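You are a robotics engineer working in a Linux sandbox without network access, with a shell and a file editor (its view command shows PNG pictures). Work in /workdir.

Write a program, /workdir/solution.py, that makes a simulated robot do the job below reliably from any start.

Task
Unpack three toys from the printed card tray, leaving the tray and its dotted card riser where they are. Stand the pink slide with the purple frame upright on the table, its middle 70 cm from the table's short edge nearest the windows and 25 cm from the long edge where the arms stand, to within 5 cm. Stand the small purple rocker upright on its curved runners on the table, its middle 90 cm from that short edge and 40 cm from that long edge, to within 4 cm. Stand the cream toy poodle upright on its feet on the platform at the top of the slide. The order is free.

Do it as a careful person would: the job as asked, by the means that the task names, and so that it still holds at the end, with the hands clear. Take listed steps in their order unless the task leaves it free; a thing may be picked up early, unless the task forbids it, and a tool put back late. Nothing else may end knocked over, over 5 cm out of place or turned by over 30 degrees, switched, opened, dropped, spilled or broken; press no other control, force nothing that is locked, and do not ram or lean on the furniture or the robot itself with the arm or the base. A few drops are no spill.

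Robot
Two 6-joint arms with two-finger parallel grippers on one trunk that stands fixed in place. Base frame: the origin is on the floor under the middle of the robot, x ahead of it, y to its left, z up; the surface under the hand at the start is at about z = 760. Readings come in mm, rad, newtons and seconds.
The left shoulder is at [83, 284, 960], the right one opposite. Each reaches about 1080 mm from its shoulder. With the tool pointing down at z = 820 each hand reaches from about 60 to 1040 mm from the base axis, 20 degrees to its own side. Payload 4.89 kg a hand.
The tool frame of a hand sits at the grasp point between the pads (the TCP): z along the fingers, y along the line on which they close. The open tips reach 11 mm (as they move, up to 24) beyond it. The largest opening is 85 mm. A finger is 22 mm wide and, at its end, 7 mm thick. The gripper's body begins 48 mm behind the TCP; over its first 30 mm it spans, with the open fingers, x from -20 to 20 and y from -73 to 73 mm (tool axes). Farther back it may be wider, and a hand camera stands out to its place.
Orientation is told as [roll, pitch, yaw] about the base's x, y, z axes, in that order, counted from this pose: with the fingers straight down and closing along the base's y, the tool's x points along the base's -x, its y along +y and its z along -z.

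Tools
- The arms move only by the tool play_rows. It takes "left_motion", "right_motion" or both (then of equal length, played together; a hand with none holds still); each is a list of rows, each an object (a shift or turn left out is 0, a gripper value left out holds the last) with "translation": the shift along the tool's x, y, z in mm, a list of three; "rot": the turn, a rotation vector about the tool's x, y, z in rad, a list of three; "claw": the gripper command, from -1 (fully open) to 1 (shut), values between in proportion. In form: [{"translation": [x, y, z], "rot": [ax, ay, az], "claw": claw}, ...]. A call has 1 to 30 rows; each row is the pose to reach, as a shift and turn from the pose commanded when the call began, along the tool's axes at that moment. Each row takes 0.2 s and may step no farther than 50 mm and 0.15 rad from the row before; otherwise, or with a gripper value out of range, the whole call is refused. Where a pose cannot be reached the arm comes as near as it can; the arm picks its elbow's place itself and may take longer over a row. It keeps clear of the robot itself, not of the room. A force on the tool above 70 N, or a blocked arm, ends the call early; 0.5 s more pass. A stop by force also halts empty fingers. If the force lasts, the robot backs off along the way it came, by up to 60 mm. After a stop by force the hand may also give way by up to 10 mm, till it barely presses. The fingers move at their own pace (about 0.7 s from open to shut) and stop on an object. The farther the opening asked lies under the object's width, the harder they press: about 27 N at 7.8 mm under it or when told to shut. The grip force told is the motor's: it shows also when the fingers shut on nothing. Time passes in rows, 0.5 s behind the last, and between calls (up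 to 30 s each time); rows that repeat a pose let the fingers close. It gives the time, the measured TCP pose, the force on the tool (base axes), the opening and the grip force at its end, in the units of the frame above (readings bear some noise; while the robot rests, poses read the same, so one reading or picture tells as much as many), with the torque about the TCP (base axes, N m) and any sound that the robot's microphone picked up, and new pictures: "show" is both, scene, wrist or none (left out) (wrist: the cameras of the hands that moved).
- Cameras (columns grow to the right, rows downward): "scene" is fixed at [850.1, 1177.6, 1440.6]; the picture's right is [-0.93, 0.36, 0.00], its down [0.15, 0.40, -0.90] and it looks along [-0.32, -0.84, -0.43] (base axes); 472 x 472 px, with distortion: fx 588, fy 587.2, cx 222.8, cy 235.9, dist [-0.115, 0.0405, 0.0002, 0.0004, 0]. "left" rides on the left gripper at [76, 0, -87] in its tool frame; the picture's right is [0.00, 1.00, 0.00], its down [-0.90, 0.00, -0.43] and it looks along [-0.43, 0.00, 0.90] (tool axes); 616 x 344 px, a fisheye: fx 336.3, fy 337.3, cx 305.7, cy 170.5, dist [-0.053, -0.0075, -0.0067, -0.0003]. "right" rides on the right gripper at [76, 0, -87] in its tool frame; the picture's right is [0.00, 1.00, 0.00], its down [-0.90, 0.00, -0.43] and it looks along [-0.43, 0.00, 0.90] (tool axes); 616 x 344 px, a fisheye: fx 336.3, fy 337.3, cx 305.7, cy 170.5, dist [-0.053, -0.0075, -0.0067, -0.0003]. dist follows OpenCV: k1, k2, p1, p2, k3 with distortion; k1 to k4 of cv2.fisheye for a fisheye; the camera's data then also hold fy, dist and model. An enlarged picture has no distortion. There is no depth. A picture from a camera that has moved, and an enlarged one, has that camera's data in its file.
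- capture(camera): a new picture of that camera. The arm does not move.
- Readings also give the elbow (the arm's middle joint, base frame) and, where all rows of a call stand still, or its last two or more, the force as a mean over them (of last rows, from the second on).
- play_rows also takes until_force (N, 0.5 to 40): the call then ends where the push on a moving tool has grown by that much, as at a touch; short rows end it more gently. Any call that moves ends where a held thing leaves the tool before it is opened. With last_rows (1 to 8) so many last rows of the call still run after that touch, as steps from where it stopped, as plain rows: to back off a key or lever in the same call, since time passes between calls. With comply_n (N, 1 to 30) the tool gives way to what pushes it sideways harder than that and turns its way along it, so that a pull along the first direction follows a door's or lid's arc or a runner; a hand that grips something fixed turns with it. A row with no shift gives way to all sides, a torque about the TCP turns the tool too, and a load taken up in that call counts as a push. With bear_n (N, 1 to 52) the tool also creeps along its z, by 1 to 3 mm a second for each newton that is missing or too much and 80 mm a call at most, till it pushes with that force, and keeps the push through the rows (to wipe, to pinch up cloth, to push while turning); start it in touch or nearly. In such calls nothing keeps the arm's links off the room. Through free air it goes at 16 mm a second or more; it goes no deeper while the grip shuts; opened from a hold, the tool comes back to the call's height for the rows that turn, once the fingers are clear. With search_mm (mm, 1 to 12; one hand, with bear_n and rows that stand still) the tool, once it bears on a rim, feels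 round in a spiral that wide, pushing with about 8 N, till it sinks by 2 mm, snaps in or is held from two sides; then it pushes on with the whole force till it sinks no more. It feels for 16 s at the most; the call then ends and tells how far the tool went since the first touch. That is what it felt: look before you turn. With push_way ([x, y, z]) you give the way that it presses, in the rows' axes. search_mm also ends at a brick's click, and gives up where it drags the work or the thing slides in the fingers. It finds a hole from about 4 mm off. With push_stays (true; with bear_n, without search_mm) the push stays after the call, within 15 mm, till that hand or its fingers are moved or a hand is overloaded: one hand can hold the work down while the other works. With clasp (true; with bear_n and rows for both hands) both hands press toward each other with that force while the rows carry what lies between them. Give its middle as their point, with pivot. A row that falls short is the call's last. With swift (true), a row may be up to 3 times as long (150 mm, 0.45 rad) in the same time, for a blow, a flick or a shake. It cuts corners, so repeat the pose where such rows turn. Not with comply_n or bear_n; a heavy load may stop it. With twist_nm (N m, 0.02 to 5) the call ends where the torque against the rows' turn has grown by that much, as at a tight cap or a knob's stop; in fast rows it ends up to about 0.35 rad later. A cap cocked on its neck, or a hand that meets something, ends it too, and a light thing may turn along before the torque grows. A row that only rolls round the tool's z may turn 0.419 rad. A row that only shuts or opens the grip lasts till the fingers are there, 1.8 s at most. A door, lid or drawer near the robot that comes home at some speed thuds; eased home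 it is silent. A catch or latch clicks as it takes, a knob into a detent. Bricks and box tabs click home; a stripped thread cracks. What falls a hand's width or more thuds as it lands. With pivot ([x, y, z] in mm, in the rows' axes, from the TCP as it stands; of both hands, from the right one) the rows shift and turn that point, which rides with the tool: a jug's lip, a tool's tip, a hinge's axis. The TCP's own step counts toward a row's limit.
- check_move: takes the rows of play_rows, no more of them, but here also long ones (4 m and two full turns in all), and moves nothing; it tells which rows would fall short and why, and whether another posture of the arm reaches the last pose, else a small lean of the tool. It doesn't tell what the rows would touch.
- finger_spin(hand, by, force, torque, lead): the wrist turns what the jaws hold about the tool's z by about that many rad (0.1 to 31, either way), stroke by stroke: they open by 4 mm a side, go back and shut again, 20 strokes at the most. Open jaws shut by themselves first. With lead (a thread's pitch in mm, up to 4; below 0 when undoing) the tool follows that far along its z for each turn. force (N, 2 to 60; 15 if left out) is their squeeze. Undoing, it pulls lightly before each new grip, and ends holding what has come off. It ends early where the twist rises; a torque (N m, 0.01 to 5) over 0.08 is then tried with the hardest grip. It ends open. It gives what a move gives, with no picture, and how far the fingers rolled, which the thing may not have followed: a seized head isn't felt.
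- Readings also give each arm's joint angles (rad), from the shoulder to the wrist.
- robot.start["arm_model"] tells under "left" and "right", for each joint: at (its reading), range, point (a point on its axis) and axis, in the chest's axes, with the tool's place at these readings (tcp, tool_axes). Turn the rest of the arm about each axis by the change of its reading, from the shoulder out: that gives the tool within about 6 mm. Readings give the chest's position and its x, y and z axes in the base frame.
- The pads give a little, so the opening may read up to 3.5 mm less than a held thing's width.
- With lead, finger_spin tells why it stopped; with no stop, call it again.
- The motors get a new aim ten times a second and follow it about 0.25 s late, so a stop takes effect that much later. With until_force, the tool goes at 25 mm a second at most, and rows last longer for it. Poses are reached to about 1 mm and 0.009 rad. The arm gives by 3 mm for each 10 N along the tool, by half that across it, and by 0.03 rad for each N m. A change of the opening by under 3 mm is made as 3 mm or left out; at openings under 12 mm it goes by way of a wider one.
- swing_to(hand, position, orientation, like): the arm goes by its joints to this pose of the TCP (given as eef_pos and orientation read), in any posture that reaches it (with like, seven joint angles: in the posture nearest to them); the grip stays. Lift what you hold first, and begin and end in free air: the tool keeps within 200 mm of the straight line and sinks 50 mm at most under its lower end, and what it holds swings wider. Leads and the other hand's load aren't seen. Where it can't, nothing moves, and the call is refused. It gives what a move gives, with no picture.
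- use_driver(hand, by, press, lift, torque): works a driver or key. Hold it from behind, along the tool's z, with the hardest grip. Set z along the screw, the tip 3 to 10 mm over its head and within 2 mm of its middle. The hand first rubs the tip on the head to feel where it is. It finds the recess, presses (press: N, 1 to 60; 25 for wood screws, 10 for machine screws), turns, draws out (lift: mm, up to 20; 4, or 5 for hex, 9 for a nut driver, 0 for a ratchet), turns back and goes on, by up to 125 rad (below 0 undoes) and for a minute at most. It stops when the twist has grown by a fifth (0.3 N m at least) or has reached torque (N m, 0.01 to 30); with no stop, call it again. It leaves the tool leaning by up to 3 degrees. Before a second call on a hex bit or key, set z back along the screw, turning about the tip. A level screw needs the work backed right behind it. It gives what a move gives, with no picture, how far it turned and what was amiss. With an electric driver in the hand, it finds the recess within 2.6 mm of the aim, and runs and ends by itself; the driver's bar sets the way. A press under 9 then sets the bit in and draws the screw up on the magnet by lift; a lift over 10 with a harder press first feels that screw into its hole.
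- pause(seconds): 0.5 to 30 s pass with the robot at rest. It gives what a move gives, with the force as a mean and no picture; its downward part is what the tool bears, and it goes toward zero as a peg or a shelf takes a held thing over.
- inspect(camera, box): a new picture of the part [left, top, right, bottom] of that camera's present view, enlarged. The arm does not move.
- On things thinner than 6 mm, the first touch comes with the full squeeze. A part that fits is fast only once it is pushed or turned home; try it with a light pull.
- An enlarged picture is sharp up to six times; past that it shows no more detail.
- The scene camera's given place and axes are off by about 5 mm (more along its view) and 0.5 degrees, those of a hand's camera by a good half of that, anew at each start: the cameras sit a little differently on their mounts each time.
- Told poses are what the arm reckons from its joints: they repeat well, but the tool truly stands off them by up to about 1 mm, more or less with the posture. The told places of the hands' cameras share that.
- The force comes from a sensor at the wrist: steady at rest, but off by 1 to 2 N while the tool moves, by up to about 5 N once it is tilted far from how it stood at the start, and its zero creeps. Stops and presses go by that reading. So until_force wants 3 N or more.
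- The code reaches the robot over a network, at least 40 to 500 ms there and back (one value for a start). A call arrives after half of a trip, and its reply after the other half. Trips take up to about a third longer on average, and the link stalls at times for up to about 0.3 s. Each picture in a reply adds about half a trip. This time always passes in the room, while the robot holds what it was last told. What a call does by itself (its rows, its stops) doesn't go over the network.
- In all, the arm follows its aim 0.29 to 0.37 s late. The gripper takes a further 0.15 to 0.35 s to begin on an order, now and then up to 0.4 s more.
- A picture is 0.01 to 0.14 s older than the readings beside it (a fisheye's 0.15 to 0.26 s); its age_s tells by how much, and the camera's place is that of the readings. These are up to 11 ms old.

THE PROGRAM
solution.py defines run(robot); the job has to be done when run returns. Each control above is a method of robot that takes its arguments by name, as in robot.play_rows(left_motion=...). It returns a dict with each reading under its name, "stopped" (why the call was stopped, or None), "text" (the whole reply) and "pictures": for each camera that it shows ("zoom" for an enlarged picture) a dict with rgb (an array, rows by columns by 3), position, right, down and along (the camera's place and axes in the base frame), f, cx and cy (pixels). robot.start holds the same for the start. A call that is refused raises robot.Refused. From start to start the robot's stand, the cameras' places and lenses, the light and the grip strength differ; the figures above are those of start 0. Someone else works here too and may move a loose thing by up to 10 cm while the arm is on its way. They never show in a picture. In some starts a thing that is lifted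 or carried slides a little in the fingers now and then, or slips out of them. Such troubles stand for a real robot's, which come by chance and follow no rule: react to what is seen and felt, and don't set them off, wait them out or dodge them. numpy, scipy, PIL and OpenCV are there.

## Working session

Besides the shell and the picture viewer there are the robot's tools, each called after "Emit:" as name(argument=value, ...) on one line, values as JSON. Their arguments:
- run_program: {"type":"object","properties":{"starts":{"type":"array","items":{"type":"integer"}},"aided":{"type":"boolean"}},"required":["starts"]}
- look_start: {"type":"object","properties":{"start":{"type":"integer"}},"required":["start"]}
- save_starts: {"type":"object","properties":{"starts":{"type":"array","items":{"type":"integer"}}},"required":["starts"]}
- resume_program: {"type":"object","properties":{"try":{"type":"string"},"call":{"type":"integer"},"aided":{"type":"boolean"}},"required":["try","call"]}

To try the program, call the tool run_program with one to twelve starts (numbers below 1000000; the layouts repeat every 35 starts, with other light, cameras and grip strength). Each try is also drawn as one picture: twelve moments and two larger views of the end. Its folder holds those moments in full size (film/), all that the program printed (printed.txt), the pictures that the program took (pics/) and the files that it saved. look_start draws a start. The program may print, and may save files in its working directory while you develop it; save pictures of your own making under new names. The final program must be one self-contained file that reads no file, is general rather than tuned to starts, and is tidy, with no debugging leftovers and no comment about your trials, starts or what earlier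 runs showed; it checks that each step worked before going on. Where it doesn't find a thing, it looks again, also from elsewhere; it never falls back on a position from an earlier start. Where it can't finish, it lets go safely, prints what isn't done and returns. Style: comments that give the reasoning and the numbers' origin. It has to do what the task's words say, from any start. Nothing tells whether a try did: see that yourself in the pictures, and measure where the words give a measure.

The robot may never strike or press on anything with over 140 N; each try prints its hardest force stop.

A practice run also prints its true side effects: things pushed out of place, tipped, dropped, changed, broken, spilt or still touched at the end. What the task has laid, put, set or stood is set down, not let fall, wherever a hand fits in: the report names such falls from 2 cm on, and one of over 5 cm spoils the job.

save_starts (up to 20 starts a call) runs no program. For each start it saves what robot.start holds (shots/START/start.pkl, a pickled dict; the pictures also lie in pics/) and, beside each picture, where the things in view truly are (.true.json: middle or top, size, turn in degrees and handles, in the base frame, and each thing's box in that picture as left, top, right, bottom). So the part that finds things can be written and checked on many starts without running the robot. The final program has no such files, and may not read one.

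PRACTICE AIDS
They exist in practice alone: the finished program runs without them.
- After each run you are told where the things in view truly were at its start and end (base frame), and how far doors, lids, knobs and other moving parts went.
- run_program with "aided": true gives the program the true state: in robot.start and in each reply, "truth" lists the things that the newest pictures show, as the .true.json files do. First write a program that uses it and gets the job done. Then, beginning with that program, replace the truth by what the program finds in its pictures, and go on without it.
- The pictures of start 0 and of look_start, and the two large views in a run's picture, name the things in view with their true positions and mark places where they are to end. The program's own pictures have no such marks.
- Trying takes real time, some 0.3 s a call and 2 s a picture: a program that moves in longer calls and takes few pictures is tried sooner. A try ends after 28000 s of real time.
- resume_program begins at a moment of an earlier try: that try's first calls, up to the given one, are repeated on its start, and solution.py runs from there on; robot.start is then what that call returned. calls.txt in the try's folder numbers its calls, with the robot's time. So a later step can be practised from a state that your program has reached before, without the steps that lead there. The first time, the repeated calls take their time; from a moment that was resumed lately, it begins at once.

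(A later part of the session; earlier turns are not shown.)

Emit:
run_program(starts=[611,612,613,614,615,616,617,618,619,620,621,622])

```text
start 611: the program ran to its end; ended at 460 s after 256 calls; force stops 0; side effects: none; picture: runs/040_start611/film.png
truly, at the start (base frame, mm): toy rocker middle [260.0, 70.0, 809.0], turned 72.0 degrees; marble table centre top [680.0, 60.0, 760.0], turned 90.0 degrees; toy slide middle [388.0, 98.0, 794.0], turned 72.0 degrees; marble table window end top [600.0, -480.0, 760.0], turned 90.0 degrees; toy poodle middle [278.0, 136.0, 811.0], turned -80.0 degrees; slide platform top [390.0, 161.0, 794.0], turned 72.0 degrees; big doll head middle [746.0, 322.0, 775.0], turned to -0.0 degrees (shut 0.0, open 50.0); red dress doll head middle [873.0, 220.0, 870.0], turned to 0.3 degrees (shut 0.0, open 50.0); tray front tab middle [573.0, 402.0, 774.0], turned to 38.0 degrees (shut 0.0, open 85.0); red dress doll right arm middle [895.0, 207.0, 876.0], turned to 45.5 degrees (shut 0.0, open 170.0); big doll left arm middle [814.0, 370.0, 773.0], turned to -2.0 degrees (shut 0.0, open 170.0); big doll middle [817.0, 343.0, 775.0], turned 103.0 degrees; big doll right arm middle [827.0, 317.0, 772.0], turned to -4.0 degrees (shut 0.0, open 170.0); cut plastic tie middle [511.0, 321.0, 765.0], turned 90.0 degrees; red dress doll middle [889.0, 208.0, 858.0], turned 84.0 degrees; toy swing middle [901.0, 200.0, 865.0], turned 100.0 degrees
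truly, at the end (base frame, mm): toy rocker middle [649.0, -44.0, 783.0], turned 60.0 degrees; marble table centre top [680.0, 60.0, 760.0], turned 90.0 degrees; toy slide middle [499.0, -247.0, 829.0], turned 45.0 degrees; marble table window end top [600.0, -480.0, 760.0], turned 90.0 degrees; toy poodle middle [541.0, -203.0, 865.0], turned -134.0 degrees; slide platform top [542.0, -205.0, 847.0], turned 45.0 degrees; blue dress doll head middle [623.0, -450.0, 774.0], turned to 0.9 degrees (shut 0.0, open 50.0); blue dress doll left arm middle [659.0, -434.0, 769.0], turned to -18.9 degrees (shut 0.0, open 170.0); blue dress doll left hair lock middle [643.0, -436.0, 762.0], turned to 0.0 degrees (shut 0.0, open 80.0); blue dress doll left hair lock end middle [663.0, -430.0, 763.0], turned to -0.0 degrees (shut 0.0, open 130.0); blue dress doll left leg middle [697.0, -442.0, 784.0], turned to 37.0 degrees (shut 0.0, open 90.0); blue dress doll middle [660.0, -450.0, 773.0], turned 90.0 degrees; blue dress doll right leg middle [696.0, -458.0, 785.0], turned to 39.0 degrees (shut 0.0, open 90.0); blue dress doll right arm middle [659.0, -466.0, 769.0], turned to -18.7 degrees (shut 0.0, open 170.0); blue dress doll right hair lock middle [643.0, -470.0, 762.0], turned to -0.0 degrees (shut 0.0, open 80.0); blue dress doll right hair lock end middle [665.0, -484.0, 763.0], turned to 0.0 degrees (shut 0.0, open 130.0)
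truly, parts that move: big doll head turns from 0 (shut) to 50 (open) degrees: -0 at the start, -0 to -0 on the way, -0 at the end; red dress doll head turns from 0 (shut) to 50 (open) degrees: 0.3 at the start, 0.3 to 0.3 on the way, 0.3 at the end; tray front tab turns from 0 (shut) to 85 (open) degrees: 38 at the start, 38 to 38 on the way, 38 at the end; red dress doll right arm turns from 0 (shut) to 170 (open) degrees: 45.5 at the start, 45.5 to 45.5 on the way, 45.5 at the end; big doll left arm turns from 0 (shut) to 170 (open) degrees: -2 at the start, -2 to -2 on the way, -2 at the end; big doll right arm turns from 0 (shut) to 170 (open) degrees: -4 at the start, -4 to -4 on the way, -4 at the end; blue dress doll head turns from 0 (shut) to 50 (open) degrees: 0.9 at the start, 0.9 to 0.9 on the way, 0.9 at the end; blue dress doll left arm turns from 0 (shut) to 170 (open) degrees: -18.9 at the start, -18.9 to -18.9 on the way, -18.9 at the end
All three toys stand where they should.

start 612: the program ran to its end; ended at 533 s after 290 calls; force stops 0; side effects: none; picture: runs/040_start612/film.png
truly, at the start (base frame, mm): toy rocker middle [310.0, 70.0, 809.0], turned 72.0 degrees; marble table centre top [730.0, 60.0, 760.0], turned 90.0 degrees; toy slide middle [438.0, 98.0, 794.0], turned 72.0 degrees; marble table window end top [650.0, -480.0, 760.0], turned 90.0 degrees; toy poodle middle [328.0, 136.0, 811.0], turned -80.0 degrees; slide platform top [440.0, 161.0, 794.0], turned 72.0 degrees; tray front flap middle [563.0, 169.0, 771.0], turned to 14.0 degrees (shut 0.0, open 85.0); tray front tab middle [623.0, 402.0, 774.0], turned to 38.0 degrees (shut 0.0, open 85.0); cut plastic tie middle [479.0, 324.0,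 765.0], turned 90.0 degrees; cut plastic tie middle [468.0, 297.0, 765.0], turned 90.0 degrees; cut plastic tie middle [473.0, 359.0, 765.0], turned 90.0 degrees; cut plastic tie middle [493.0, 390.0, 765.0], turned 90.0 degrees; tray side flap middle [500.0, 450.0, 792.0], turned to 41.0 degrees (shut 0.0, open 85.0); big doll head middle [796.0, 322.0, 775.0], turned to -0.0 degrees (shut 0.0, open 50.0); printed card tray middle [427.0, 203.0, 808.0], turned 72.0 degrees; red dress doll head middle [923.0, 220.0, 870.0], turned to 0.3 degrees (shut 0.0, open 50.0)
truly, at the end (base frame, mm): toy rocker middle [698.0, -52.0, 783.0], turned 60.0 degrees; marble table centre top [730.0, 60.0, 760.0], turned 90.0 degrees; toy slide middle [547.0, -254.0, 829.0], turned 45.0 degrees; marble table window end top [650.0, -480.0, 760.0], turned 90.0 degrees; toy poodle middle [590.0, -211.0, 865.0], turned -135.0 degrees; slide platform top [590.0, -211.0, 847.0], turned 45.0 degrees; blue dress doll head middle [673.0, -450.0, 774.0], turned to 0.9 degrees (shut 0.0, open 50.0); blue dress doll left arm middle [709.0, -434.0, 769.0], turned to -18.9 degrees (shut 0.0, open 170.0); blue dress doll left hair lock middle [693.0, -436.0, 762.0], turned to 0.0 degrees (shut 0.0, open 80.0); blue dress doll left hair lock end middle [713.0, -430.0, 763.0], turned to -0.0 degrees (shut 0.0, open 130.0); blue dress doll left leg middle [747.0, -442.0, 784.0], turned to 37.0 degrees (shut 0.0, open 90.0); blue dress doll middle [710.0, -450.0, 773.0], turned 90.0 degrees; blue dress doll right leg middle [746.0, -458.0, 785.0], turned to 39.0 degrees (shut 0.0, open 90.0); blue dress doll right arm middle [709.0, -466.0, 769.0], turned to -18.7 degrees (shut 0.0, open 170.0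); blue dress doll right hair lock middle [693.0, -470.0, 762.0], turned to -0.0 degrees (shut 0.0, open 80.0); blue dress doll right hair lock end middle [715.0, -484.0, 763.0], turned to 0.0 degrees (shut 0.0, open 130.0)
truly, parts that move: tray front flap turns from 0 (shut) to 85 (open) degrees: 14 at the start, 14 to 14 on the way, 14 at the end; tray front tab turns from 0 (shut) to 85 (open) degrees: 38 at the start, 38 to 38 on the way, 38 at the end; tray side flap turns from 0 (shut) to 85 (open) degrees: 41 at the start, 41 to 41.1 on the way, 41.1 at the end; big doll head turns from 0 (shut) to 50 (open) degrees: -0 at the start, -0 to -0 on the way, -0 at the end; red dress doll head turns from 0 (shut) to 50 (open) degrees: 0.3 at the start, 0.3 to 0.3 on the way, 0.3 at the end; blue dress doll head turns from 0 (shut) to 50 (open) degrees: 0.9 at the start, 0.9 to 0.9 on the way, 0.9 at the end; blue dress doll right leg turns from 0 (shut) to 90 (open) degrees: 39 at the start, 39 to 39 on the way, 39 at the end; blue dress doll right hair lock end turns from 0 (shut) to 130 (open) degrees: 0 at the start, 0 to 0 on the way, 0 at the end
All three toys stand where they should.

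start 613: the program ran to its end; ended at 565 s after 309 calls; force stops 0; side effects: none; picture: runs/040_start613/film.png
truly, at the start (base frame, mm): toy rocker middle [360.0, 120.0, 809.0], turned 72.0 degrees; marble table centre top [780.0, 110.0, 760.0], turned 90.0 degrees; toy slide middle [488.0, 148.0, 794.0], turned 72.0 degrees; marble table window end top [700.0, -430.0, 760.0], turned 90.0 degrees; toy poodle middle [378.0, 186.0, 811.0], turned -80.0 degrees; slide platform top [490.0, 211.0, 794.0], turned 72.0 degrees; cut plastic tie middle [518.0, 347.0, 765.0], turned 90.0 degrees; tray corner tab middle [414.0, 524.0, 817.0], turned to 30.0 degrees (shut 0.0, open 85.0); cut plastic tie middle [529.0, 374.0, 765.0], turned 90.0 degrees; cut plastic tie middle [449.0, 420.0, 765.0], turned 90.0 degrees; cut plastic tie middle [523.0, 409.0, 765.0], turned 90.0 degrees; printed card tray middle [477.0, 253.0, 808.0], turned 72.0 degrees; tray side flap middle [550.0, 500.0, 792.0], turned to 41.0 degrees (shut 0.0, open 85.0); cut plastic tie middle [543.0, 440.0, 765.0], turned 90.0 degrees; tray front flap middle [613.0, 219.0, 771.0], turned to 14.0 degrees (shut 0.0, open 85.0); tray front tab middle [673.0, 452.0, 774.0], turned to 38.0 degrees (shut 0.0, open 85.0)
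truly, at the end (base frame, mm): toy rocker middle [748.0, -1.0, 783.0], turned 45.0 degrees; marble table centre top [780.0, 110.0, 760.0], turned 90.0 degrees; toy slide middle [596.0, -203.0, 829.0], turned -45.0 degrees; marble table window end top [700.0, -430.0, 760.0], turned 90.0 degrees; toy poodle middle [639.0, -247.0, 865.0], turned -41.0 degrees; slide platform top [639.0, -246.0, 847.0], turned -45.0 degrees; blue dress doll head middle [723.0, -400.0, 774.0], turned to 0.9 degrees (shut 0.0, open 50.0); blue dress doll left arm middle [759.0, -384.0, 769.0], turned to -18.9 degrees (shut 0.0, open 170.0); blue dress doll left hair lock middle [743.0, -386.0, 762.0], turned to 0.0 degrees (shut 0.0, open 80.0); blue dress doll middle [760.0, -400.0, 773.0], turned 90.0 degrees; blue dress doll left leg middle [797.0, -392.0, 784.0], turned to 37.0 degrees (shut 0.0, open 90.0); blue dress doll left hair lock end middle [763.0, -380.0, 763.0], turned to -0.0 degrees (shut 0.0, open 130.0); blue dress doll right leg middle [796.0, -408.0, 785.0], turned to 39.0 degrees (shut 0.0, open 90.0); blue dress doll right arm middle [759.0, -416.0, 769.0], turned to -18.7 degrees (shut 0.0, open 170.0); blue dress doll right hair lock middle [743.0, -420.0, 762.0], turned to -0.0 degrees (shut 0.0, open 80.0); blue dress doll right hair lock end middle [765.0, -434.0, 763.0], turned to 0.0 degrees (shut 0.0, open 130.0)
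truly, parts that move: tray corner tab turns from 0 (shut) to 85 (open) degrees: 30 at the start, 30 to 30 on the way, 30 at the end; tray side flap turns from 0 (shut) to 85 (open) degrees: 41 at the start, 41 to 41.1 on the way, 41.1 at the end; tray front flap turns from 0 (shut) to 85 (open) degrees: 14 at the start, 14 to 14 on the way, 14 at the end; tray front tab turns from 0 (shut) to 85 (open) degrees: 38 at the start, 38 to 38 on the way, 38 at the end; blue dress doll head turns from 0 (shut) to 50 (open) degrees: 0.9 at the start, 0.9 to 0.9 on the way, 0.9 at the end; blue dress doll left hair lock turns from 0 (shut) to 80 (open) degrees: 0 at the start, 0 to 0 on the way, 0 at the end; blue dress doll right hair lock end turns from 0 (shut) to 130 (open) degrees: 0 at the start, 0 to 0 on the way, 0 at the end; blue dress doll right hair lock turns from 0 (shut) to 80 (open) degrees: -0 at the start, -0 to -0 on the way, -0 at the end
All three toys stand where they should.

start 614: the program ran to its end; ended at 503 s after 260 calls; force stops 0; side effects: none; picture: runs/040_start614/film.png
truly, at the start (base frame, mm): toy rocker middle [310.0, 120.0, 809.0], turned 72.0 degrees; marble table centre top [730.0, 110.0, 760.0], turned 90.0 degrees; toy slide middle [438.0, 148.0, 794.0], turned 72.0 degrees; marble table window end top [650.0, -430.0, 760.0], turned 90.0 degrees; toy poodle middle [328.0, 186.0, 811.0], turned -80.0 degrees; slide platform top [440.0, 211.0, 794.0], turned 72.0 degrees; tray side flap middle [500.0, 500.0, 792.0], turned to 41.0 degrees (shut 0.0, open 85.0); tray front tab middle [623.0, 452.0, 774.0], turned to 38.0 degrees (shut 0.0, open 85.0); cut plastic tie middle [493.0, 440.0, 765.0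], turned 90.0 degrees; cut plastic tie middle [473.0, 409.0, 765.0], turned 90.0 degrees; cut plastic tie middle [479.0, 374.0, 765.0], turned 90.0 degrees; tray corner tab middle [364.0, 524.0, 817.0], turned to 30.0 degrees (shut 0.0, open 85.0); cut plastic tie middle [468.0, 347.0, 765.0], turned 90.0 degrees; cut plastic tie middle [399.0, 420.0, 765.0], turned 90.0 degrees; tray front flap middle [563.0, 219.0, 771.0], turned to 14.0 degrees (shut 0.0, open 85.0); big doll head middle [796.0, 372.0, 775.0], turned to -0.0 degrees (shut 0.0, open 50.0)
truly, at the end (base frame, mm): toy rocker middle [692.0, 5.0, 783.0], turned 16.0 degrees; marble table centre top [730.0, 110.0, 760.0], turned 90.0 degrees; toy slide middle [542.0, -198.0, 829.0], turned 46.0 degrees; marble table window end top [650.0, -430.0, 760.0], turned 90.0 degrees; toy poodle middle [585.0, -154.0, 865.0], turned -135.0 degrees; slide platform top [585.0, -154.0, 847.0], turned 46.0 degrees; blue dress doll head middle [673.0, -400.0, 774.0], turned to 0.9 degrees (shut 0.0, open 50.0); blue dress doll left arm middle [709.0, -384.0, 769.0], turned to -18.9 degrees (shut 0.0, open 170.0); blue dress doll left hair lock middle [693.0, -386.0, 762.0], turned to 0.0 degrees (shut 0.0, open 80.0); blue dress doll left hair lock end middle [713.0, -380.0, 763.0], turned to -0.0 degrees (shut 0.0, open 130.0); blue dress doll left leg middle [747.0, -392.0, 784.0], turned to 37.0 degrees (shut 0.0, open 90.0); blue dress doll middle [710.0, -400.0, 773.0], turned 90.0 degrees; blue dress doll right leg middle [746.0, -408.0, 785.0], turned to 39.0 degrees (shut 0.0, open 90.0); blue dress doll right arm middle [709.0, -416.0, 769.0], turned to -18.7 degrees (shut 0.0, open 170.0); blue dress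 doll right hair lock middle [693.0, -420.0, 762.0], turned to -0.0 degrees (shut 0.0, open 80.0); blue dress doll right hair lock end middle [715.0, -434.0, 763.0], turned to 0.0 degrees (shut 0.0, open 130.0)
truly, parts that move: tray side flap turns from 0 (shut) to 85 (open) degrees: 41 at the start, 41 to 41.1 on the way, 41.1 at the end; tray front tab turns from 0 (shut) to 85 (open) degrees: 38 at the start, 38 to 38 on the way, 38 at the end; tray corner tab turns from 0 (shut) to 85 (open) degrees: 30 at the start, 30 to 30 on the way, 30 at the end; tray front flap turns from 0 (shut) to 85 (open) degrees: 14 at the start, 14 to 14 on the way, 14 at the end; big doll head turns from 0 (shut) to 50 (open) degrees: -0 at the start, -0 to -0 on the way, -0 at the end; blue dress doll head turns from 0 (shut) to 50 (open) degrees: 0.9 at the start, 0.9 to 0.9 on the way, 0.9 at the end; blue dress doll left arm turns from 0 (shut) to 170 (open) degrees: -18.9 at the start, -18.9 to -18.9 on the way, -18.9 at the end; blue dress doll left hair lock turns from 0 (shut) to 80 (open) degrees: 0 at the start, 0 to 0 on the way, 0 at the end
All three toys stand where they should.

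start 615: the program ran to its end; ended at 487 s after 256 calls; force stops 0; side effects: none; picture: runs/040_start615/film.png
truly, at the start (base frame, mm): toy rocker middle [260.0, 70.0, 809.0], turned 72.0 degrees; marble table centre top [680.0, 60.0, 760.0], turned 90.0 degrees; toy slide middle [388.0, 98.0, 794.0], turned 72.0 degrees; marble table window end top [600.0, -480.0, 760.0], turned 90.0 degrees; toy poodle middle [278.0, 136.0, 811.0], turned -80.0 degrees; slide platform top [390.0, 161.0, 794.0], turned 72.0 degrees; red dress doll head middle [873.0, 220.0, 870.0], turned to 0.3 degrees (shut 0.0, open 50.0); big doll head middle [746.0, 322.0, 775.0], turned to -0.0 degrees (shut 0.0, open 50.0); red dress doll right arm middle [895.0, 207.0, 876.0], turned to 45.5 degrees (shut 0.0, open 170.0); tray front tab middle [573.0, 402.0, 774.0], turned to 38.0 degrees (shut 0.0, open 85.0); red dress doll middle [889.0, 208.0, 858.0], turned 84.0 degrees; red dress doll left arm middle [896.0, 224.0, 849.0], turned to 44.2 degrees (shut 0.0, open 170.0); toy swing middle [901.0, 200.0, 865.0], turned 100.0 degrees; cut plastic tie middle [511.0, 321.0, 765.0], turned 90.0 degrees; big doll left arm middle [814.0, 370.0, 773.0], turned to -2.0 degrees (shut 0.0, open 170.0); big doll middle [817.0, 343.0, 775.0], turned 103.0 degrees
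truly, at the end (base frame, mm): toy rocker middle [645.0, -49.0, 783.0], turned 60.0 degrees; marble table centre top [680.0, 60.0, 760.0], turned 90.0 degrees; toy slide middle [495.0, -260.0, 829.0], turned 45.0 degrees; marble table window end top [600.0, -480.0, 760.0], turned 90.0 degrees; toy poodle middle [540.0, -215.0, 865.0], turned -135.0 degrees; slide platform top [538.0, -218.0, 847.0], turned 45.0 degrees; blue dress doll head middle [623.0, -450.0, 774.0], turned to 0.9 degrees (shut 0.0, open 50.0); blue dress doll left arm middle [659.0, -434.0, 769.0], turned to -18.9 degrees (shut 0.0, open 170.0); blue dress doll left hair lock middle [643.0, -436.0, 762.0], turned to 0.0 degrees (shut 0.0, open 80.0); blue dress doll left hair lock end middle [663.0, -430.0, 763.0], turned to -0.0 degrees (shut 0.0, open 130.0); blue dress doll left leg middle [697.0, -442.0, 784.0], turned to 37.0 degrees (shut 0.0, open 90.0); blue dress doll middle [660.0, -450.0, 773.0], turned 90.0 degrees; blue dress doll right leg middle [696.0, -458.0, 785.0], turned to 39.0 degrees (shut 0.0, open 90.0); blue dress doll right arm middle [659.0, -466.0, 769.0], turned to -18.7 degrees (shut 0.0, open 170.0); blue dress doll right hair lock middle [643.0, -470.0, 762.0], turned to -0.0 degrees (shut 0.0, open 80.0); blue dress doll right hair lock end middle [665.0, -484.0, 763.0], turned to 0.0 degrees (shut 0.0, open 130.0)
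truly, parts that move: red dress doll head turns from 0 (shut) to 50 (open) degrees: 0.3 at the start, 0.3 to 0.3 on the way, 0.3 at the end; big doll head turns from 0 (shut) to 50 (open) degrees: -0 at the start, -0 to -0 on the way, -0 at the end; red dress doll right arm turns from 0 (shut) to 170 (open) degrees: 45.5 at the start, 45.5 to 45.5 on the way, 45.5 at the end; tray front tab turns from 0 (shut) to 85 (open) degrees: 38 at the start, 38 to 38 on the way, 38 at the end; red dress doll left arm turns from 0 (shut) to 170 (open) degrees: 44.2 at the start, 44.2 to 44.2 on the way, 44.2 at the end; big doll left arm turns from 0 (shut) to 170 (open) degrees: -2 at the start, -2 to -2 on the way, -2 at the end; blue dress doll head turns from 0 (shut) to 50 (open) degrees: 0.9 at the start, 0.9 to 0.9 on the way, 0.9 at the end; blue dress doll right leg turns from 0 (shut) to 90 (open) degrees: 39 at the start, 39 to 39 on the way, 39 at the end
All three toys stand where they should.

start 616: the program ran to its end; ended at 498 s after 258 calls; force stops 0; side effects: none; picture: runs/040_start616/film.png
truly, at the start (base frame, mm): toy rocker middle [310.0, 70.0, 809.0], turned 72.0 degrees; marble table centre top [730.0, 60.0, 760.0], turned 90.0 degrees; toy slide middle [438.0, 98.0, 794.0], turned 72.0 degrees; marble table window end top [650.0, -480.0, 760.0], turned 90.0 degrees; toy poodle middle [328.0, 136.0, 811.0], turned -80.0 degrees; slide platform top [440.0, 161.0, 794.0], turned 72.0 degrees; tray front flap middle [563.0, 169.0, 771.0], turned to 14.0 degrees (shut 0.0, open 85.0); cut plastic tie middle [468.0, 297.0, 765.0], turned 90.0 degrees; cut plastic tie middle [479.0, 324.0, 765.0], turned 90.0 degrees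; printed card tray middle [427.0, 203.0, 808.0], turned 72.0 degrees; cut plastic tie middle [473.0, 359.0, 765.0], turned 90.0 degrees; cut plastic tie middle [493.0, 390.0, 765.0], turned 90.0 degrees; cut plastic tie middle [399.0, 370.0, 765.0], turned 90.0 degrees; tray side flap middle [500.0, 450.0, 792.0], turned to 41.0 degrees (shut 0.0, open 85.0); tray front tab middle [623.0, 402.0, 774.0], turned to 38.0 degrees (shut 0.0, open 85.0); dotted card riser middle [306.0, 103.0, 777.0], turned 72.0 degrees
truly, at the end (base frame, mm): toy rocker middle [698.0, -56.0, 783.0], turned 60.0 degrees; marble table centre top [730.0, 60.0, 760.0], turned 90.0 degrees; toy slide middle [546.0, -258.0, 829.0], turned 45.0 degrees; marble table window end top [650.0, -480.0, 760.0], turned 90.0 degrees; toy poodle middle [588.0, -211.0, 865.0], turned -118.0 degrees; slide platform top [588.0, -215.0, 847.0], turned 45.0 degrees; blue dress doll head middle [673.0, -450.0, 774.0], turned to 0.9 degrees (shut 0.0, open 50.0); blue dress doll left arm middle [709.0, -434.0, 769.0], turned to -18.9 degrees (shut 0.0, open 170.0); blue dress doll left hair lock middle [693.0, -436.0, 762.0], turned to 0.0 degrees (shut 0.0, open 80.0); blue dress doll left hair lock end middle [713.0, -430.0, 763.0], turned to -0.0 degrees (shut 0.0, open 130.0); blue dress doll left leg middle [747.0, -442.0, 784.0], turned to 37.0 degrees (shut 0.0, open 90.0); blue dress doll middle [710.0, -450.0, 773.0], turned 90.0 degrees; blue dress doll right leg middle [746.0, -458.0, 785.0], turned to 39.0 degrees (shut 0.0, open 90.0); blue dress doll right arm middle [709.0, -466.0, 769.0], turned to -18.7 degrees (shut 0.0, open 170.0); blue dress doll right hair lock middle [693.0, -470.0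, 762.0], turned to -0.0 degrees (shut 0.0, open 80.0); blue dress doll right hair lock end middle [715.0, -484.0, 763.0], turned to 0.0 degrees (shut 0.0, open 130.0)
truly, parts that move: tray front flap turns from 0 (shut) to 85 (open) degrees: 14 at the start, 14 to 14 on the way, 14 at the end; tray side flap turns from 0 (shut) to 85 (open) degrees: 41 at the start, 41 to 41.1 on the way, 41.1 at the end; tray front tab turns from 0 (shut) to 85 (open) degrees: 38 at the start, 38 to 38 on the way, 38 at the end; blue dress doll head turns from 0 (shut) to 50 (open) degrees: 0.9 at the start, 0.9 to 0.9 on the way, 0.9 at the end; blue dress doll left hair lock turns from 0 (shut) to 80 (open) degrees: 0 at the start, 0 to 0 on the way, 0 at the end; blue dress doll left arm turns from 0 (shut) to 170 (open) degrees: -18.9 at the start, -18.9 to -18.9 on the way, -18.9 at the end; blue dress doll left hair lock end turns from 0 (shut) to 130 (open) degrees: -0 at the start, -0 to -0 on the way, -0 at the end; blue dress doll left leg turns from 0 (shut) to 90 (open) degrees: 37 at the start, 37 to 37 on the way, 37 at the end
All three toys stand where they should.

start 617: the program ran to its end; ended at 607 s after 293 calls; force stops 0; side effects: none; picture: runs/040_start617/film.png
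truly, at the start (base frame, mm): toy rocker middle [360.0, 120.0, 809.0], turned 72.0 degrees; marble table centre top [780.0, 110.0, 760.0], turned 90.0 degrees; toy slide middle [488.0, 148.0, 794.0], turned 72.0 degrees; marble table window end top [700.0, -430.0, 760.0], turned 90.0 degrees; toy poodle middle [378.0, 186.0, 811.0], turned -80.0 degrees; slide platform top [490.0, 211.0, 794.0], turned 72.0 degrees; tray side flap middle [550.0, 500.0, 792.0], turned to 41.0 degrees (shut 0.0, open 85.0); tray front tab middle [673.0, 452.0, 774.0], turned to 38.0 degrees (shut 0.0, open 85.0); cut plastic tie middle [543.0, 440.0, 765.0], turned 90.0 degrees; cut plastic tie middle [523.0, 409.0, 765.0], turned 90.0 degrees; tray corner tab middle [414.0, 524.0, 817.0], turned to 30.0 degrees (shut 0.0, open 85.0); cut plastic tie middle [529.0, 374.0, 765.0], turned 90.0 degrees; cut plastic tie middle [518.0, 347.0, 765.0], turned 90.0 degrees; cut plastic tie middle [449.0, 420.0, 765.0], turned 90.0 degrees; big doll head middle [846.0, 372.0, 775.0], turned to -0.0 degrees (shut 0.0, open 50.0); tray front flap middle [613.0, 219.0, 771.0], turned to 14.0 degrees (shut 0.0, open 85.0)
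truly, at the end (base frame, mm): toy rocker middle [749.0, 1.0, 783.0], turned 30.0 degrees; marble table centre top [780.0, 110.0, 760.0], turned 90.0 degrees; toy slide middle [596.0, -201.0, 829.0], turned 45.0 degrees; marble table window end top [700.0, -430.0, 760.0], turned 90.0 degrees; toy poodle middle [641.0, -158.0, 865.0], turned -136.0 degrees; slide platform top [639.0, -159.0, 847.0], turned 45.0 degrees; blue dress doll head middle [723.0, -400.0, 774.0], turned to 0.9 degrees (shut 0.0, open 50.0); blue dress doll left arm middle [759.0, -384.0, 769.0], turned to -18.9 degrees (shut 0.0, open 170.0); blue dress doll left hair lock middle [743.0, -386.0, 762.0], turned to 0.0 degrees (shut 0.0, open 80.0); blue dress doll left hair lock end middle [763.0, -380.0, 763.0], turned to -0.0 degrees (shut 0.0, open 130.0); blue dress doll left leg middle [797.0, -392.0, 784.0], turned to 37.0 degrees (shut 0.0, open 90.0); blue dress doll middle [760.0, -400.0, 773.0], turned 90.0 degrees; blue dress doll right leg middle [796.0, -408.0, 785.0], turned to 39.0 degrees (shut 0.0, open 90.0); blue dress doll right arm middle [759.0, -416.0, 769.0], turned to -18.7 degrees (shut 0.0, open 170.0); blue dress doll right hair lock middle [743.0, -420.0, 762.0], turned to -0.0 degrees (shut 0.0, open 80.0); blue dress doll right hair lock end middle [765.0, -434.0, 763.0], turned to 0.0 degrees (shut 0.0, open 130.0)
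truly, parts that move: tray side flap turns from 0 (shut) to 85 (open) degrees: 41 at the start, 41 to 41.1 on the way, 41.1 at the end; tray front tab turns from 0 (shut) to 85 (open) degrees: 38 at the start, 38 to 38 on the way, 38 at the end; tray corner tab turns from 0 (shut) to 85 (open) degrees: 30 at the start, 30 to 30 on the way, 30 at the end; big doll head turns from 0 (shut) to 50 (open) degrees: -0 at the start, -0 to -0 on the way, -0 at the end; tray front flap turns from 0 (shut) to 85 (open) degrees: 14 at the start, 14 to 14 on the way, 14 at the end; blue dress doll head turns from 0 (shut) to 50 (open) degrees: 0.9 at the start, 0.9 to 0.9 on the way, 0.9 at the end; blue dress doll right hair lock end turns from 0 (shut) to 130 (open) degrees: 0 at the start, 0 to 0 on the way, 0 at the end; blue dress doll right hair lock turns from 0 (shut) to 80 (open) degrees: -0 at the start, -0 to -0 on the way, -0 at the end
All three toys stand where they should.

start 618: the program ran to its end; ended at 520 s after 261 calls; force stops 0; side effects: none; picture: runs/040_start618/film.png
truly, at the start (base frame, mm): toy rocker middle [310.0, 120.0, 809.0], turned 72.0 degrees; marble table centre top [730.0, 110.0, 760.0], turned 90.0 degrees; toy slide middle [438.0, 148.0, 794.0], turned 72.0 degrees; marble table window end top [650.0, -430.0, 760.0], turned 90.0 degrees; toy poodle middle [328.0, 186.0, 811.0], turned -80.0 degrees; slide platform top [440.0, 211.0, 794.0], turned 72.0 degrees; cut plastic tie middle [479.0, 374.0, 765.0], turned 90.0 degrees; cut plastic tie middle [468.0, 347.0, 765.0], turned 90.0 degrees; cut plastic tie middle [473.0, 409.0, 765.0], turned 90.0 degrees; tray side flap middle [500.0, 500.0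, 792.0], turned to 41.0 degrees (shut 0.0, open 85.0); cut plastic tie middle [493.0, 440.0, 765.0], turned 90.0 degrees; cut plastic tie middle [399.0, 420.0, 765.0], turned 90.0 degrees; tray corner tab middle [364.0, 524.0, 817.0], turned to 30.0 degrees (shut 0.0, open 85.0); printed card tray middle [427.0, 253.0, 808.0], turned 72.0 degrees; tray front tab middle [623.0, 452.0, 774.0], turned to 38.0 degrees (shut 0.0, open 85.0); tray front flap middle [563.0, 219.0, 771.0], turned to 14.0 degrees (shut 0.0, open 85.0)
truly, at the end (base frame, mm): toy rocker middle [697.0, -2.0, 783.0], turned 15.0 degrees; marble table centre top [730.0, 110.0, 760.0], turned 90.0 degrees; toy slide middle [545.0, -204.0, 829.0], turned 45.0 degrees; marble table window end top [650.0, -430.0, 760.0], turned 90.0 degrees; toy poodle middle [588.0, -161.0, 865.0], turned -135.0 degrees; slide platform top [588.0, -161.0, 847.0], turned 45.0 degrees; blue dress doll head middle [673.0, -400.0, 774.0], turned to 0.9 degrees (shut 0.0, open 50.0); blue dress doll left arm middle [709.0, -384.0, 769.0], turned to -18.9 degrees (shut 0.0, open 170.0); blue dress doll left hair lock middle [693.0, -386.0, 762.0], turned to 0.0 degrees (shut 0.0, open 80.0); blue dress doll left hair lock end middle [713.0, -380.0, 763.0], turned to -0.0 degrees (shut 0.0, open 130.0); blue dress doll left leg middle [747.0, -392.0, 784.0], turned to 37.0 degrees (shut 0.0, open 90.0); blue dress doll middle [710.0, -400.0, 773.0], turned 90.0 degrees; blue dress doll right leg middle [746.0, -408.0, 785.0], turned to 39.0 degrees (shut 0.0, open 90.0); blue dress doll right arm middle [709.0, -416.0, 769.0], turned to -18.7 degrees (shut 0.0, open 170.0); blue dress doll right hair lock middle [693.0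, -420.0, 762.0], turned to -0.0 degrees (shut 0.0, open 80.0); blue dress doll right hair lock end middle [715.0, -434.0, 763.0], turned to 0.0 degrees (shut 0.0, open 130.0)
truly, parts that move: tray side flap turns from 0 (shut) to 85 (open) degrees: 41 at the start, 41 to 41.1 on the way, 41.1 at the end; tray corner tab turns from 0 (shut) to 85 (open) degrees: 30 at the start, 30 to 30 on the way, 30 at the end; tray front tab turns from 0 (shut) to 85 (open) degrees: 38 at the start, 38 to 38 on the way, 38 at the end; tray front flap turns from 0 (shut) to 85 (open) degrees: 14 at the start, 14 to 14 on the way, 14 at the end; blue dress doll head turns from 0 (shut) to 50 (open) degrees: 0.9 at the start, 0.9 to 0.9 on the way, 0.9 at the end; blue dress doll left arm turns from 0 (shut) to 170 (open) degrees: -18.9 at the start, -18.9 to -18.9 on the way, -18.9 at the end; blue dress doll left hair lock turns from 0 (shut) to 80 (open) degrees: 0 at the start, 0 to 0 on the way, 0 at the end; blue dress doll left hair lock end turns from 0 (shut) to 130 (open) degrees: -0 at the start, -0 to -0 on the way, -0 at the end
All three toys stand where they should.

start 619: the program ran to its end; ended at 615 s after 285 calls; force stops 0; side effects: none; picture: runs/040_start619/film.png
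truly, at the start (base frame, mm): toy rocker middle [260.0, 70.0, 809.0], turned 72.0 degrees; marble table centre top [680.0, 60.0, 760.0], turned 90.0 degrees; toy slide middle [388.0, 98.0, 794.0], turned 72.0 degrees; marble table window end top [600.0, -480.0, 760.0], turned 90.0 degrees; toy poodle middle [278.0, 136.0, 811.0], turned -80.0 degrees; slide platform top [390.0, 161.0, 794.0], turned 72.0 degrees; tray front tab middle [573.0, 402.0, 774.0], turned to 38.0 degrees (shut 0.0, open 85.0); big doll head middle [746.0, 322.0, 775.0], turned to -0.0 degrees (shut 0.0, open 50.0); red dress doll head middle [873.0, 220.0, 870.0], turned to 0.3 degrees (shut 0.0, open 50.0); tray side flap middle [450.0, 450.0, 792.0], turned to 41.0 degrees (shut 0.0, open 85.0); red dress doll right arm middle [895.0, 207.0, 876.0], turned to 45.5 degrees (shut 0.0, open 170.0); cut plastic tie middle [443.0, 390.0, 765.0], turned 90.0 degrees; big doll left arm middle [814.0, 370.0, 773.0], turned to -2.0 degrees (shut 0.0, open 170.0); cut plastic tie middle [429.0, 324.0, 765.0], turned 90.0 degrees; cut plastic tie middle [423.0, 359.0, 765.0], turned 90.0 degrees; tray front flap middle [513.0, 169.0, 771.0], turned to 14.0 degrees (shut 0.0, open 85.0)
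truly, at the end (base frame, mm): toy rocker middle [639.0, -49.0, 783.0], turned 60.0 degrees; marble table centre top [680.0, 60.0, 760.0], turned 90.0 degrees; toy slide middle [491.0, -254.0, 829.0], turned 46.0 degrees; marble table window end top [600.0, -480.0, 760.0], turned 90.0 degrees; toy poodle middle [532.0, -209.0, 865.0], turned -134.0 degrees; slide platform top [533.0, -211.0, 847.0], turned 46.0 degrees; blue dress doll head middle [623.0, -450.0, 774.0], turned to 0.9 degrees (shut 0.0, open 50.0); blue dress doll left arm middle [659.0, -434.0, 769.0], turned to -18.9 degrees (shut 0.0, open 170.0); blue dress doll left hair lock middle [643.0, -436.0, 762.0], turned to 0.0 degrees (shut 0.0, open 80.0); blue dress doll left hair lock end middle [663.0, -430.0, 763.0], turned to -0.0 degrees (shut 0.0, open 130.0); blue dress doll left leg middle [697.0, -442.0, 784.0], turned to 37.0 degrees (shut 0.0, open 90.0); blue dress doll middle [660.0, -450.0, 773.0], turned 90.0 degrees; blue dress doll right leg middle [696.0, -458.0, 785.0], turned to 39.0 degrees (shut 0.0, open 90.0); blue dress doll right arm middle [659.0, -466.0, 769.0], turned to -18.7 degrees (shut 0.0, open 170.0); blue dress doll right hair lock middle [643.0, -470.0, 762.0], turned to -0.0 degrees (shut 0.0, open 80.0); blue dress doll right hair lock end middle [665.0, -484.0, 763.0], turned to 0.0 degrees (shut 0.0, open 130.0)
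truly, parts that move: tray front tab turns from 0 (shut) to 85 (open) degrees: 38 at the start, 38 to 38 on the way, 38 at the end; big doll head turns from 0 (shut) to 50 (open) degrees: -0 at the start, -0 to -0 on the way, -0 at the end; red dress doll head turns from 0 (shut) to 50 (open) degrees: 0.3 at the start, 0.3 to 0.3 on the way, 0.3 at the end; tray side flap turns from 0 (shut) to 85 (open) degrees: 41 at the start, 41 to 41.1 on the way, 41.1 at the end; red dress doll right arm turns from 0 (shut) to 170 (open) degrees: 45.5 at the start, 45.5 to 45.5 on the way, 45.5 at the end; big doll left arm turns from 0 (shut) to 170 (open) degrees: -2 at the start, -2 to -2 on the way, -2 at the end; tray front flap turns from 0 (shut) to 85 (open) degrees: 14 at the start, 14 to 14 on the way, 14 at the end; blue dress doll head turns from 0 (shut) to 50 (open) degrees: 0.9 at the start, 0.9 to 0.9 on the way, 0.9 at the end
All three toys stand where they should.

start 620: the program ran to its end; ended at 948 s after 497 calls; force stops 0; side effects: none; picture: runs/040_start620/film.png
truly, at the start (base frame, mm): toy rocker middle [310.0, 70.0, 809.0], turned 72.0 degrees; marble table centre top [730.0, 60.0, 760.0], turned 90.0 degrees; toy slide middle [438.0, 98.0, 794.0], turned 72.0 degrees; marble table window end top [650.0, -480.0, 760.0], turned 90.0 degrees; toy poodle middle [328.0, 136.0, 811.0], turned -80.0 degrees; slide platform top [440.0, 161.0, 794.0], turned 72.0 degrees; tray front tab middle [623.0, 402.0, 774.0], turned to 38.0 degrees (shut 0.0, open 85.0); big doll head middle [796.0, 322.0, 775.0], turned to -0.0 degrees (shut 0.0, open 50.0); cut plastic tie middle [561.0, 321.0, 765.0], turned 90.0 degrees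; blue dress doll head middle [673.0, -450.0, 774.0], turned to 0.9 degrees (shut 0.0, open 50.0); red dress doll head middle [923.0, 220.0, 870.0], turned to 0.3 degrees (shut 0.0, open 50.0); blue dress doll left arm middle [709.0, -434.0, 769.0], turned to -18.9 degrees (shut 0.0, open 170.0); blue dress doll left hair lock middle [693.0, -436.0, 762.0], turned to 0.0 degrees (shut 0.0, open 80.0); blue dress doll left hair lock end middle [713.0, -430.0, 763.0], turned to -0.0 degrees (shut 0.0, open 130.0); blue dress doll middle [710.0, -450.0, 773.0], turned 90.0 degrees; blue dress doll left leg middle [747.0, -442.0, 784.0], turned to 37.0 degrees (shut 0.0, open 90.0)
truly, at the end (base frame, mm): toy rocker middle [692.0, -55.0, 783.0], turned 61.0 degrees; marble table centre top [730.0, 60.0, 760.0], turned 90.0 degrees; toy slide middle [557.0, -252.0, 829.0], turned -66.0 degrees; marble table window end top [650.0, -480.0, 760.0], turned 90.0 degrees; toy poodle middle [582.0, -307.0, 865.0], turned 112.0 degrees; slide platform top [581.0, -307.0, 847.0], turned -66.0 degrees; blue dress doll head middle [673.0, -450.0, 774.0], turned to 0.9 degrees (shut 0.0, open 50.0); blue dress doll left arm middle [709.0, -434.0, 769.0], turned to -18.9 degrees (shut 0.0, open 170.0); blue dress doll left hair lock middle [693.0, -436.0, 762.0], turned to 0.0 degrees (shut 0.0, open 80.0); blue dress doll middle [710.0, -450.0, 773.0], turned 90.0 degrees; blue dress doll left leg middle [747.0, -442.0, 784.0], turned to 37.0 degrees (shut 0.0, open 90.0); blue dress doll left hair lock end middle [713.0, -430.0, 763.0], turned to -0.0 degrees (shut 0.0, open 130.0); blue dress doll right arm middle [709.0, -466.0, 769.0], turned to -18.7 degrees (shut 0.0, open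 170.0); blue dress doll right leg middle [746.0, -458.0, 785.0], turned to 39.0 degrees (shut 0.0, open 90.0); blue dress doll right hair lock middle [693.0, -470.0, 762.0], turned to -0.0 degrees (shut 0.0, open 80.0); blue dress doll right hair lock end middle [715.0, -484.0, 763.0], turned to 0.0 degrees (shut 0.0, open 130.0)
truly, parts that move: tray front tab turns from 0 (shut) to 85 (open) degrees: 38 at the start, 38 to 38 on the way, 38 at the end; big doll head turns from 0 (shut) to 50 (open) degrees: -0 at the start, -0 to -0 on the way, -0 at the end; blue dress doll head turns from 0 (shut) to 50 (open) degrees: 0.9 at the start, 0.9 to 0.9 on the way, 0.9 at the end; red dress doll head turns from 0 (shut) to 50 (open) degrees: 0.3 at the start, 0.3 to 0.3 on the way, 0.3 at the end; blue dress doll left arm turns from 0 (shut) to 170 (open) degrees: -18.9 at the start, -18.9 to -18.9 on the way, -18.9 at the end; blue dress doll left hair lock turns from 0 (shut) to 80 (open) degrees: 0 at the start, 0 to 0 on the way, 0 at the end; blue dress doll left hair lock end turns from 0 (shut) to 130 (open) degrees: -0 at the start, -0 to -0 on the way, -0 at the end; blue dress doll left leg turns from 0 (shut) to 90 (open) degrees: 37 at the start, 37 to 37 on the way, 37 at the end
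All three toys stand where they should.

start 621: the program ran to its end; ended at 477 s after 264 calls; force stops 0; side effects: none; picture: runs/040_start621/film.png
truly, at the start (base frame, mm): toy rocker middle [360.0, 120.0, 809.0], turned 72.0 degrees; marble table centre top [780.0, 110.0, 760.0], turned 90.0 degrees; toy slide middle [488.0, 148.0, 794.0], turned 72.0 degrees; marble table window end top [700.0, -430.0, 760.0], turned 90.0 degrees; toy poodle middle [378.0, 186.0, 811.0], turned -80.0 degrees; slide platform top [490.0, 211.0, 794.0], turned 72.0 degrees; tray front tab middle [673.0, 452.0, 774.0], turned to 38.0 degrees (shut 0.0, open 85.0); tray side flap middle [550.0, 500.0, 792.0], turned to 41.0 degrees (shut 0.0, open 85.0); cut plastic tie middle [529.0, 374.0, 765.0], turned 90.0 degrees; cut plastic tie middle [518.0, 347.0, 765.0], turned 90.0 degrees; cut plastic tie middle [523.0, 409.0, 765.0], turned 90.0 degrees; cut plastic tie middle [543.0, 440.0, 765.0], turned 90.0 degrees; tray front flap middle [613.0, 219.0, 771.0], turned to 14.0 degrees (shut 0.0, open 85.0); cut plastic tie middle [449.0, 420.0, 765.0], turned 90.0 degrees; printed card tray middle [477.0, 253.0, 808.0], turned 72.0 degrees; tray corner tab middle [414.0, 524.0, 817.0], turned to 30.0 degrees (shut 0.0, open 85.0)
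truly, at the end (base frame, mm): toy rocker middle [748.0, 3.0, 783.0], turned 46.0 degrees; marble table centre top [780.0, 110.0, 760.0], turned 90.0 degrees; toy slide middle [595.0, -199.0, 829.0], turned -45.0 degrees; marble table window end top [700.0, -430.0, 760.0], turned 90.0 degrees; toy poodle middle [638.0, -242.0, 865.0], turned -44.0 degrees; slide platform top [638.0, -242.0, 847.0], turned -45.0 degrees; blue dress doll head middle [723.0, -400.0, 774.0], turned to 0.9 degrees (shut 0.0, open 50.0); blue dress doll left arm middle [759.0, -384.0, 769.0], turned to -18.9 degrees (shut 0.0, open 170.0); blue dress doll left hair lock middle [743.0, -386.0, 762.0], turned to 0.0 degrees (shut 0.0, open 80.0); blue dress doll middle [760.0, -400.0, 773.0], turned 90.0 degrees; blue dress doll left leg middle [797.0, -392.0, 784.0], turned to 37.0 degrees (shut 0.0, open 90.0); blue dress doll left hair lock end middle [763.0, -380.0, 763.0], turned to -0.0 degrees (shut 0.0, open 130.0); blue dress doll right leg middle [796.0, -408.0, 785.0], turned to 39.0 degrees (shut 0.0, open 90.0); blue dress doll right arm middle [759.0, -416.0, 769.0], turned to -18.7 degrees (shut 0.0, open 170.0); blue dress doll right hair lock middle [743.0, -420.0, 762.0], turned to -0.0 degrees (shut 0.0, open 80.0); blue dress doll right hair lock end middle [765.0, -434.0, 763.0], turned to 0.0 degrees (shut 0.0, open 130.0)
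truly, parts that move: tray front tab turns from 0 (shut) to 85 (open) degrees: 38 at the start, 38 to 38 on the way, 38 at the end; tray side flap turns from 0 (shut) to 85 (open) degrees: 41 at the start, 41 to 41.1 on the way, 41.1 at the end; tray front flap turns from 0 (shut) to 85 (open) degrees: 14 at the start, 14 to 14 on the way, 14 at the end; tray corner tab turns from 0 (shut) to 85 (open) degrees: 30 at the start, 30 to 30 on the way, 30 at the end; blue dress doll head turns from 0 (shut) to 50 (open) degrees: 0.9 at the start, 0.9 to 0.9 on the way, 0.9 at the end; blue dress doll right hair lock end turns from 0 (shut) to 130 (open) degrees: 0 at the start, 0 to 0 on the way, 0 at the end; blue dress doll right hair lock turns from 0 (shut) to 80 (open) degrees: -0 at the start, -0 to -0 on the way, -0 at the end; blue dress doll right arm turns from 0 (shut) to 170 (open) degrees: -18.7 at the start, -18.7 to -18.7 on the way, -18.7 at the end
All three toys stand where they should.

start 622: the program ran to its end; ended at 529 s after 257 calls; force stops 0; side effects: none; picture: runs/040_start622/film.png
truly, at the start (base frame, mm): toy rocker middle [310.0, 120.0, 809.0], turned 72.0 degrees; marble table centre top [730.0, 110.0, 760.0], turned 90.0 degrees; toy slide middle [438.0, 148.0, 794.0], turned 72.0 degrees; marble table window end top [650.0, -430.0, 760.0], turned 90.0 degrees; toy poodle middle [328.0, 187.0, 811.0], turned -80.0 degrees; slide platform top [440.0, 211.0, 794.0], turned 72.0 degrees; tray side flap middle [500.0, 501.0, 792.0], turned to 41.0 degrees (shut 0.0, open 85.0); tray front tab middle [623.0, 452.0, 774.0], turned to 38.0 degrees (shut 0.0, open 85.0); cut plastic tie middle [493.0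, 440.0, 765.0], turned 90.0 degrees; cut plastic tie middle [479.0, 375.0, 765.0], turned 90.0 degrees; cut plastic tie middle [473.0, 410.0, 765.0], turned 90.0 degrees; cut plastic tie middle [468.0, 347.0, 765.0], turned 90.0 degrees; tray corner tab middle [364.0, 524.0, 817.0], turned to 30.0 degrees (shut 0.0, open 85.0); tray front flap middle [563.0, 219.0, 771.0], turned to 14.0 degrees (shut 0.0, open 85.0); cut plastic tie middle [399.0, 420.0, 765.0], turned 90.0 degrees; printed card tray middle [426.0, 253.0, 808.0], turned 72.0 degrees
truly, at the end (base frame, mm): toy rocker middle [700.0, -5.0, 783.0], turned 60.0 degrees; marble table centre top [730.0, 110.0, 760.0], turned 90.0 degrees; toy slide middle [547.0, -209.0, 829.0], turned 44.0 degrees; marble table window end top [650.0, -430.0, 760.0], turned 90.0 degrees; toy poodle middle [591.0, -165.0, 865.0], turned -120.0 degrees; slide platform top [591.0, -167.0, 847.0], turned 44.0 degrees; blue dress doll head middle [673.0, -400.0, 774.0], turned to 0.9 degrees (shut 0.0, open 50.0); blue dress doll left arm middle [709.0, -384.0, 769.0], turned to -18.9 degrees (shut 0.0, open 170.0); blue dress doll left hair lock middle [693.0, -386.0, 762.0], turned to 0.0 degrees (shut 0.0, open 80.0); blue dress doll left hair lock end middle [713.0, -380.0, 763.0], turned to -0.0 degrees (shut 0.0, open 130.0); blue dress doll left leg middle [747.0, -392.0, 784.0], turned to 37.0 degrees (shut 0.0, open 90.0); blue dress doll middle [710.0, -400.0, 773.0], turned 90.0 degrees; blue dress doll right leg middle [747.0, -408.0, 785.0], turned to 39.0 degrees (shut 0.0, open 90.0); blue dress doll right arm middle [709.0, -416.0, 769.0], turned to -18.7 degrees (shut 0.0, open 170.0); blue dress doll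 right hair lock middle [693.0, -420.0, 762.0], turned to -0.0 degrees (shut 0.0, open 80.0); blue dress doll right hair lock end middle [715.0, -433.0, 763.0], turned to 0.0 degrees (shut 0.0, open 130.0)
truly, parts that move: tray side flap turns from 0 (shut) to 85 (open) degrees: 41 at the start, 41 to 41.1 on the way, 41.1 at the end; tray front tab turns from 0 (shut) to 85 (open) degrees: 38 at the start, 38 to 38 on the way, 38 at the end; tray corner tab turns from 0 (shut) to 85 (open) degrees: 30 at the start, 30 to 30 on the way, 30 at the end; tray front flap turns from 0 (shut) to 85 (open) degrees: 14 at the start, 14 to 14 on the way, 14 at the end; blue dress doll head turns from 0 (shut) to 50 (open) degrees: 0.9 at the start, 0.9 to 0.9 on the way, 0.9 at the end; surface spray bottle trigger turns from 0 (shut) to 20 (open) degrees: -0 at the start, -0 to -0 on the way, -0 at the end; blue dress doll right hair lock end turns from 0 (shut) to 130 (open) degrees: 0 at the start, 0 to 0 on the way, 0 at the end; blue dress doll right arm turns from 0 (shut) to 170 (open) degrees: -18.7 at the start, -18.7 to -18.7 on the way, -18.7 at the end
All three toys stand where they should.
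```

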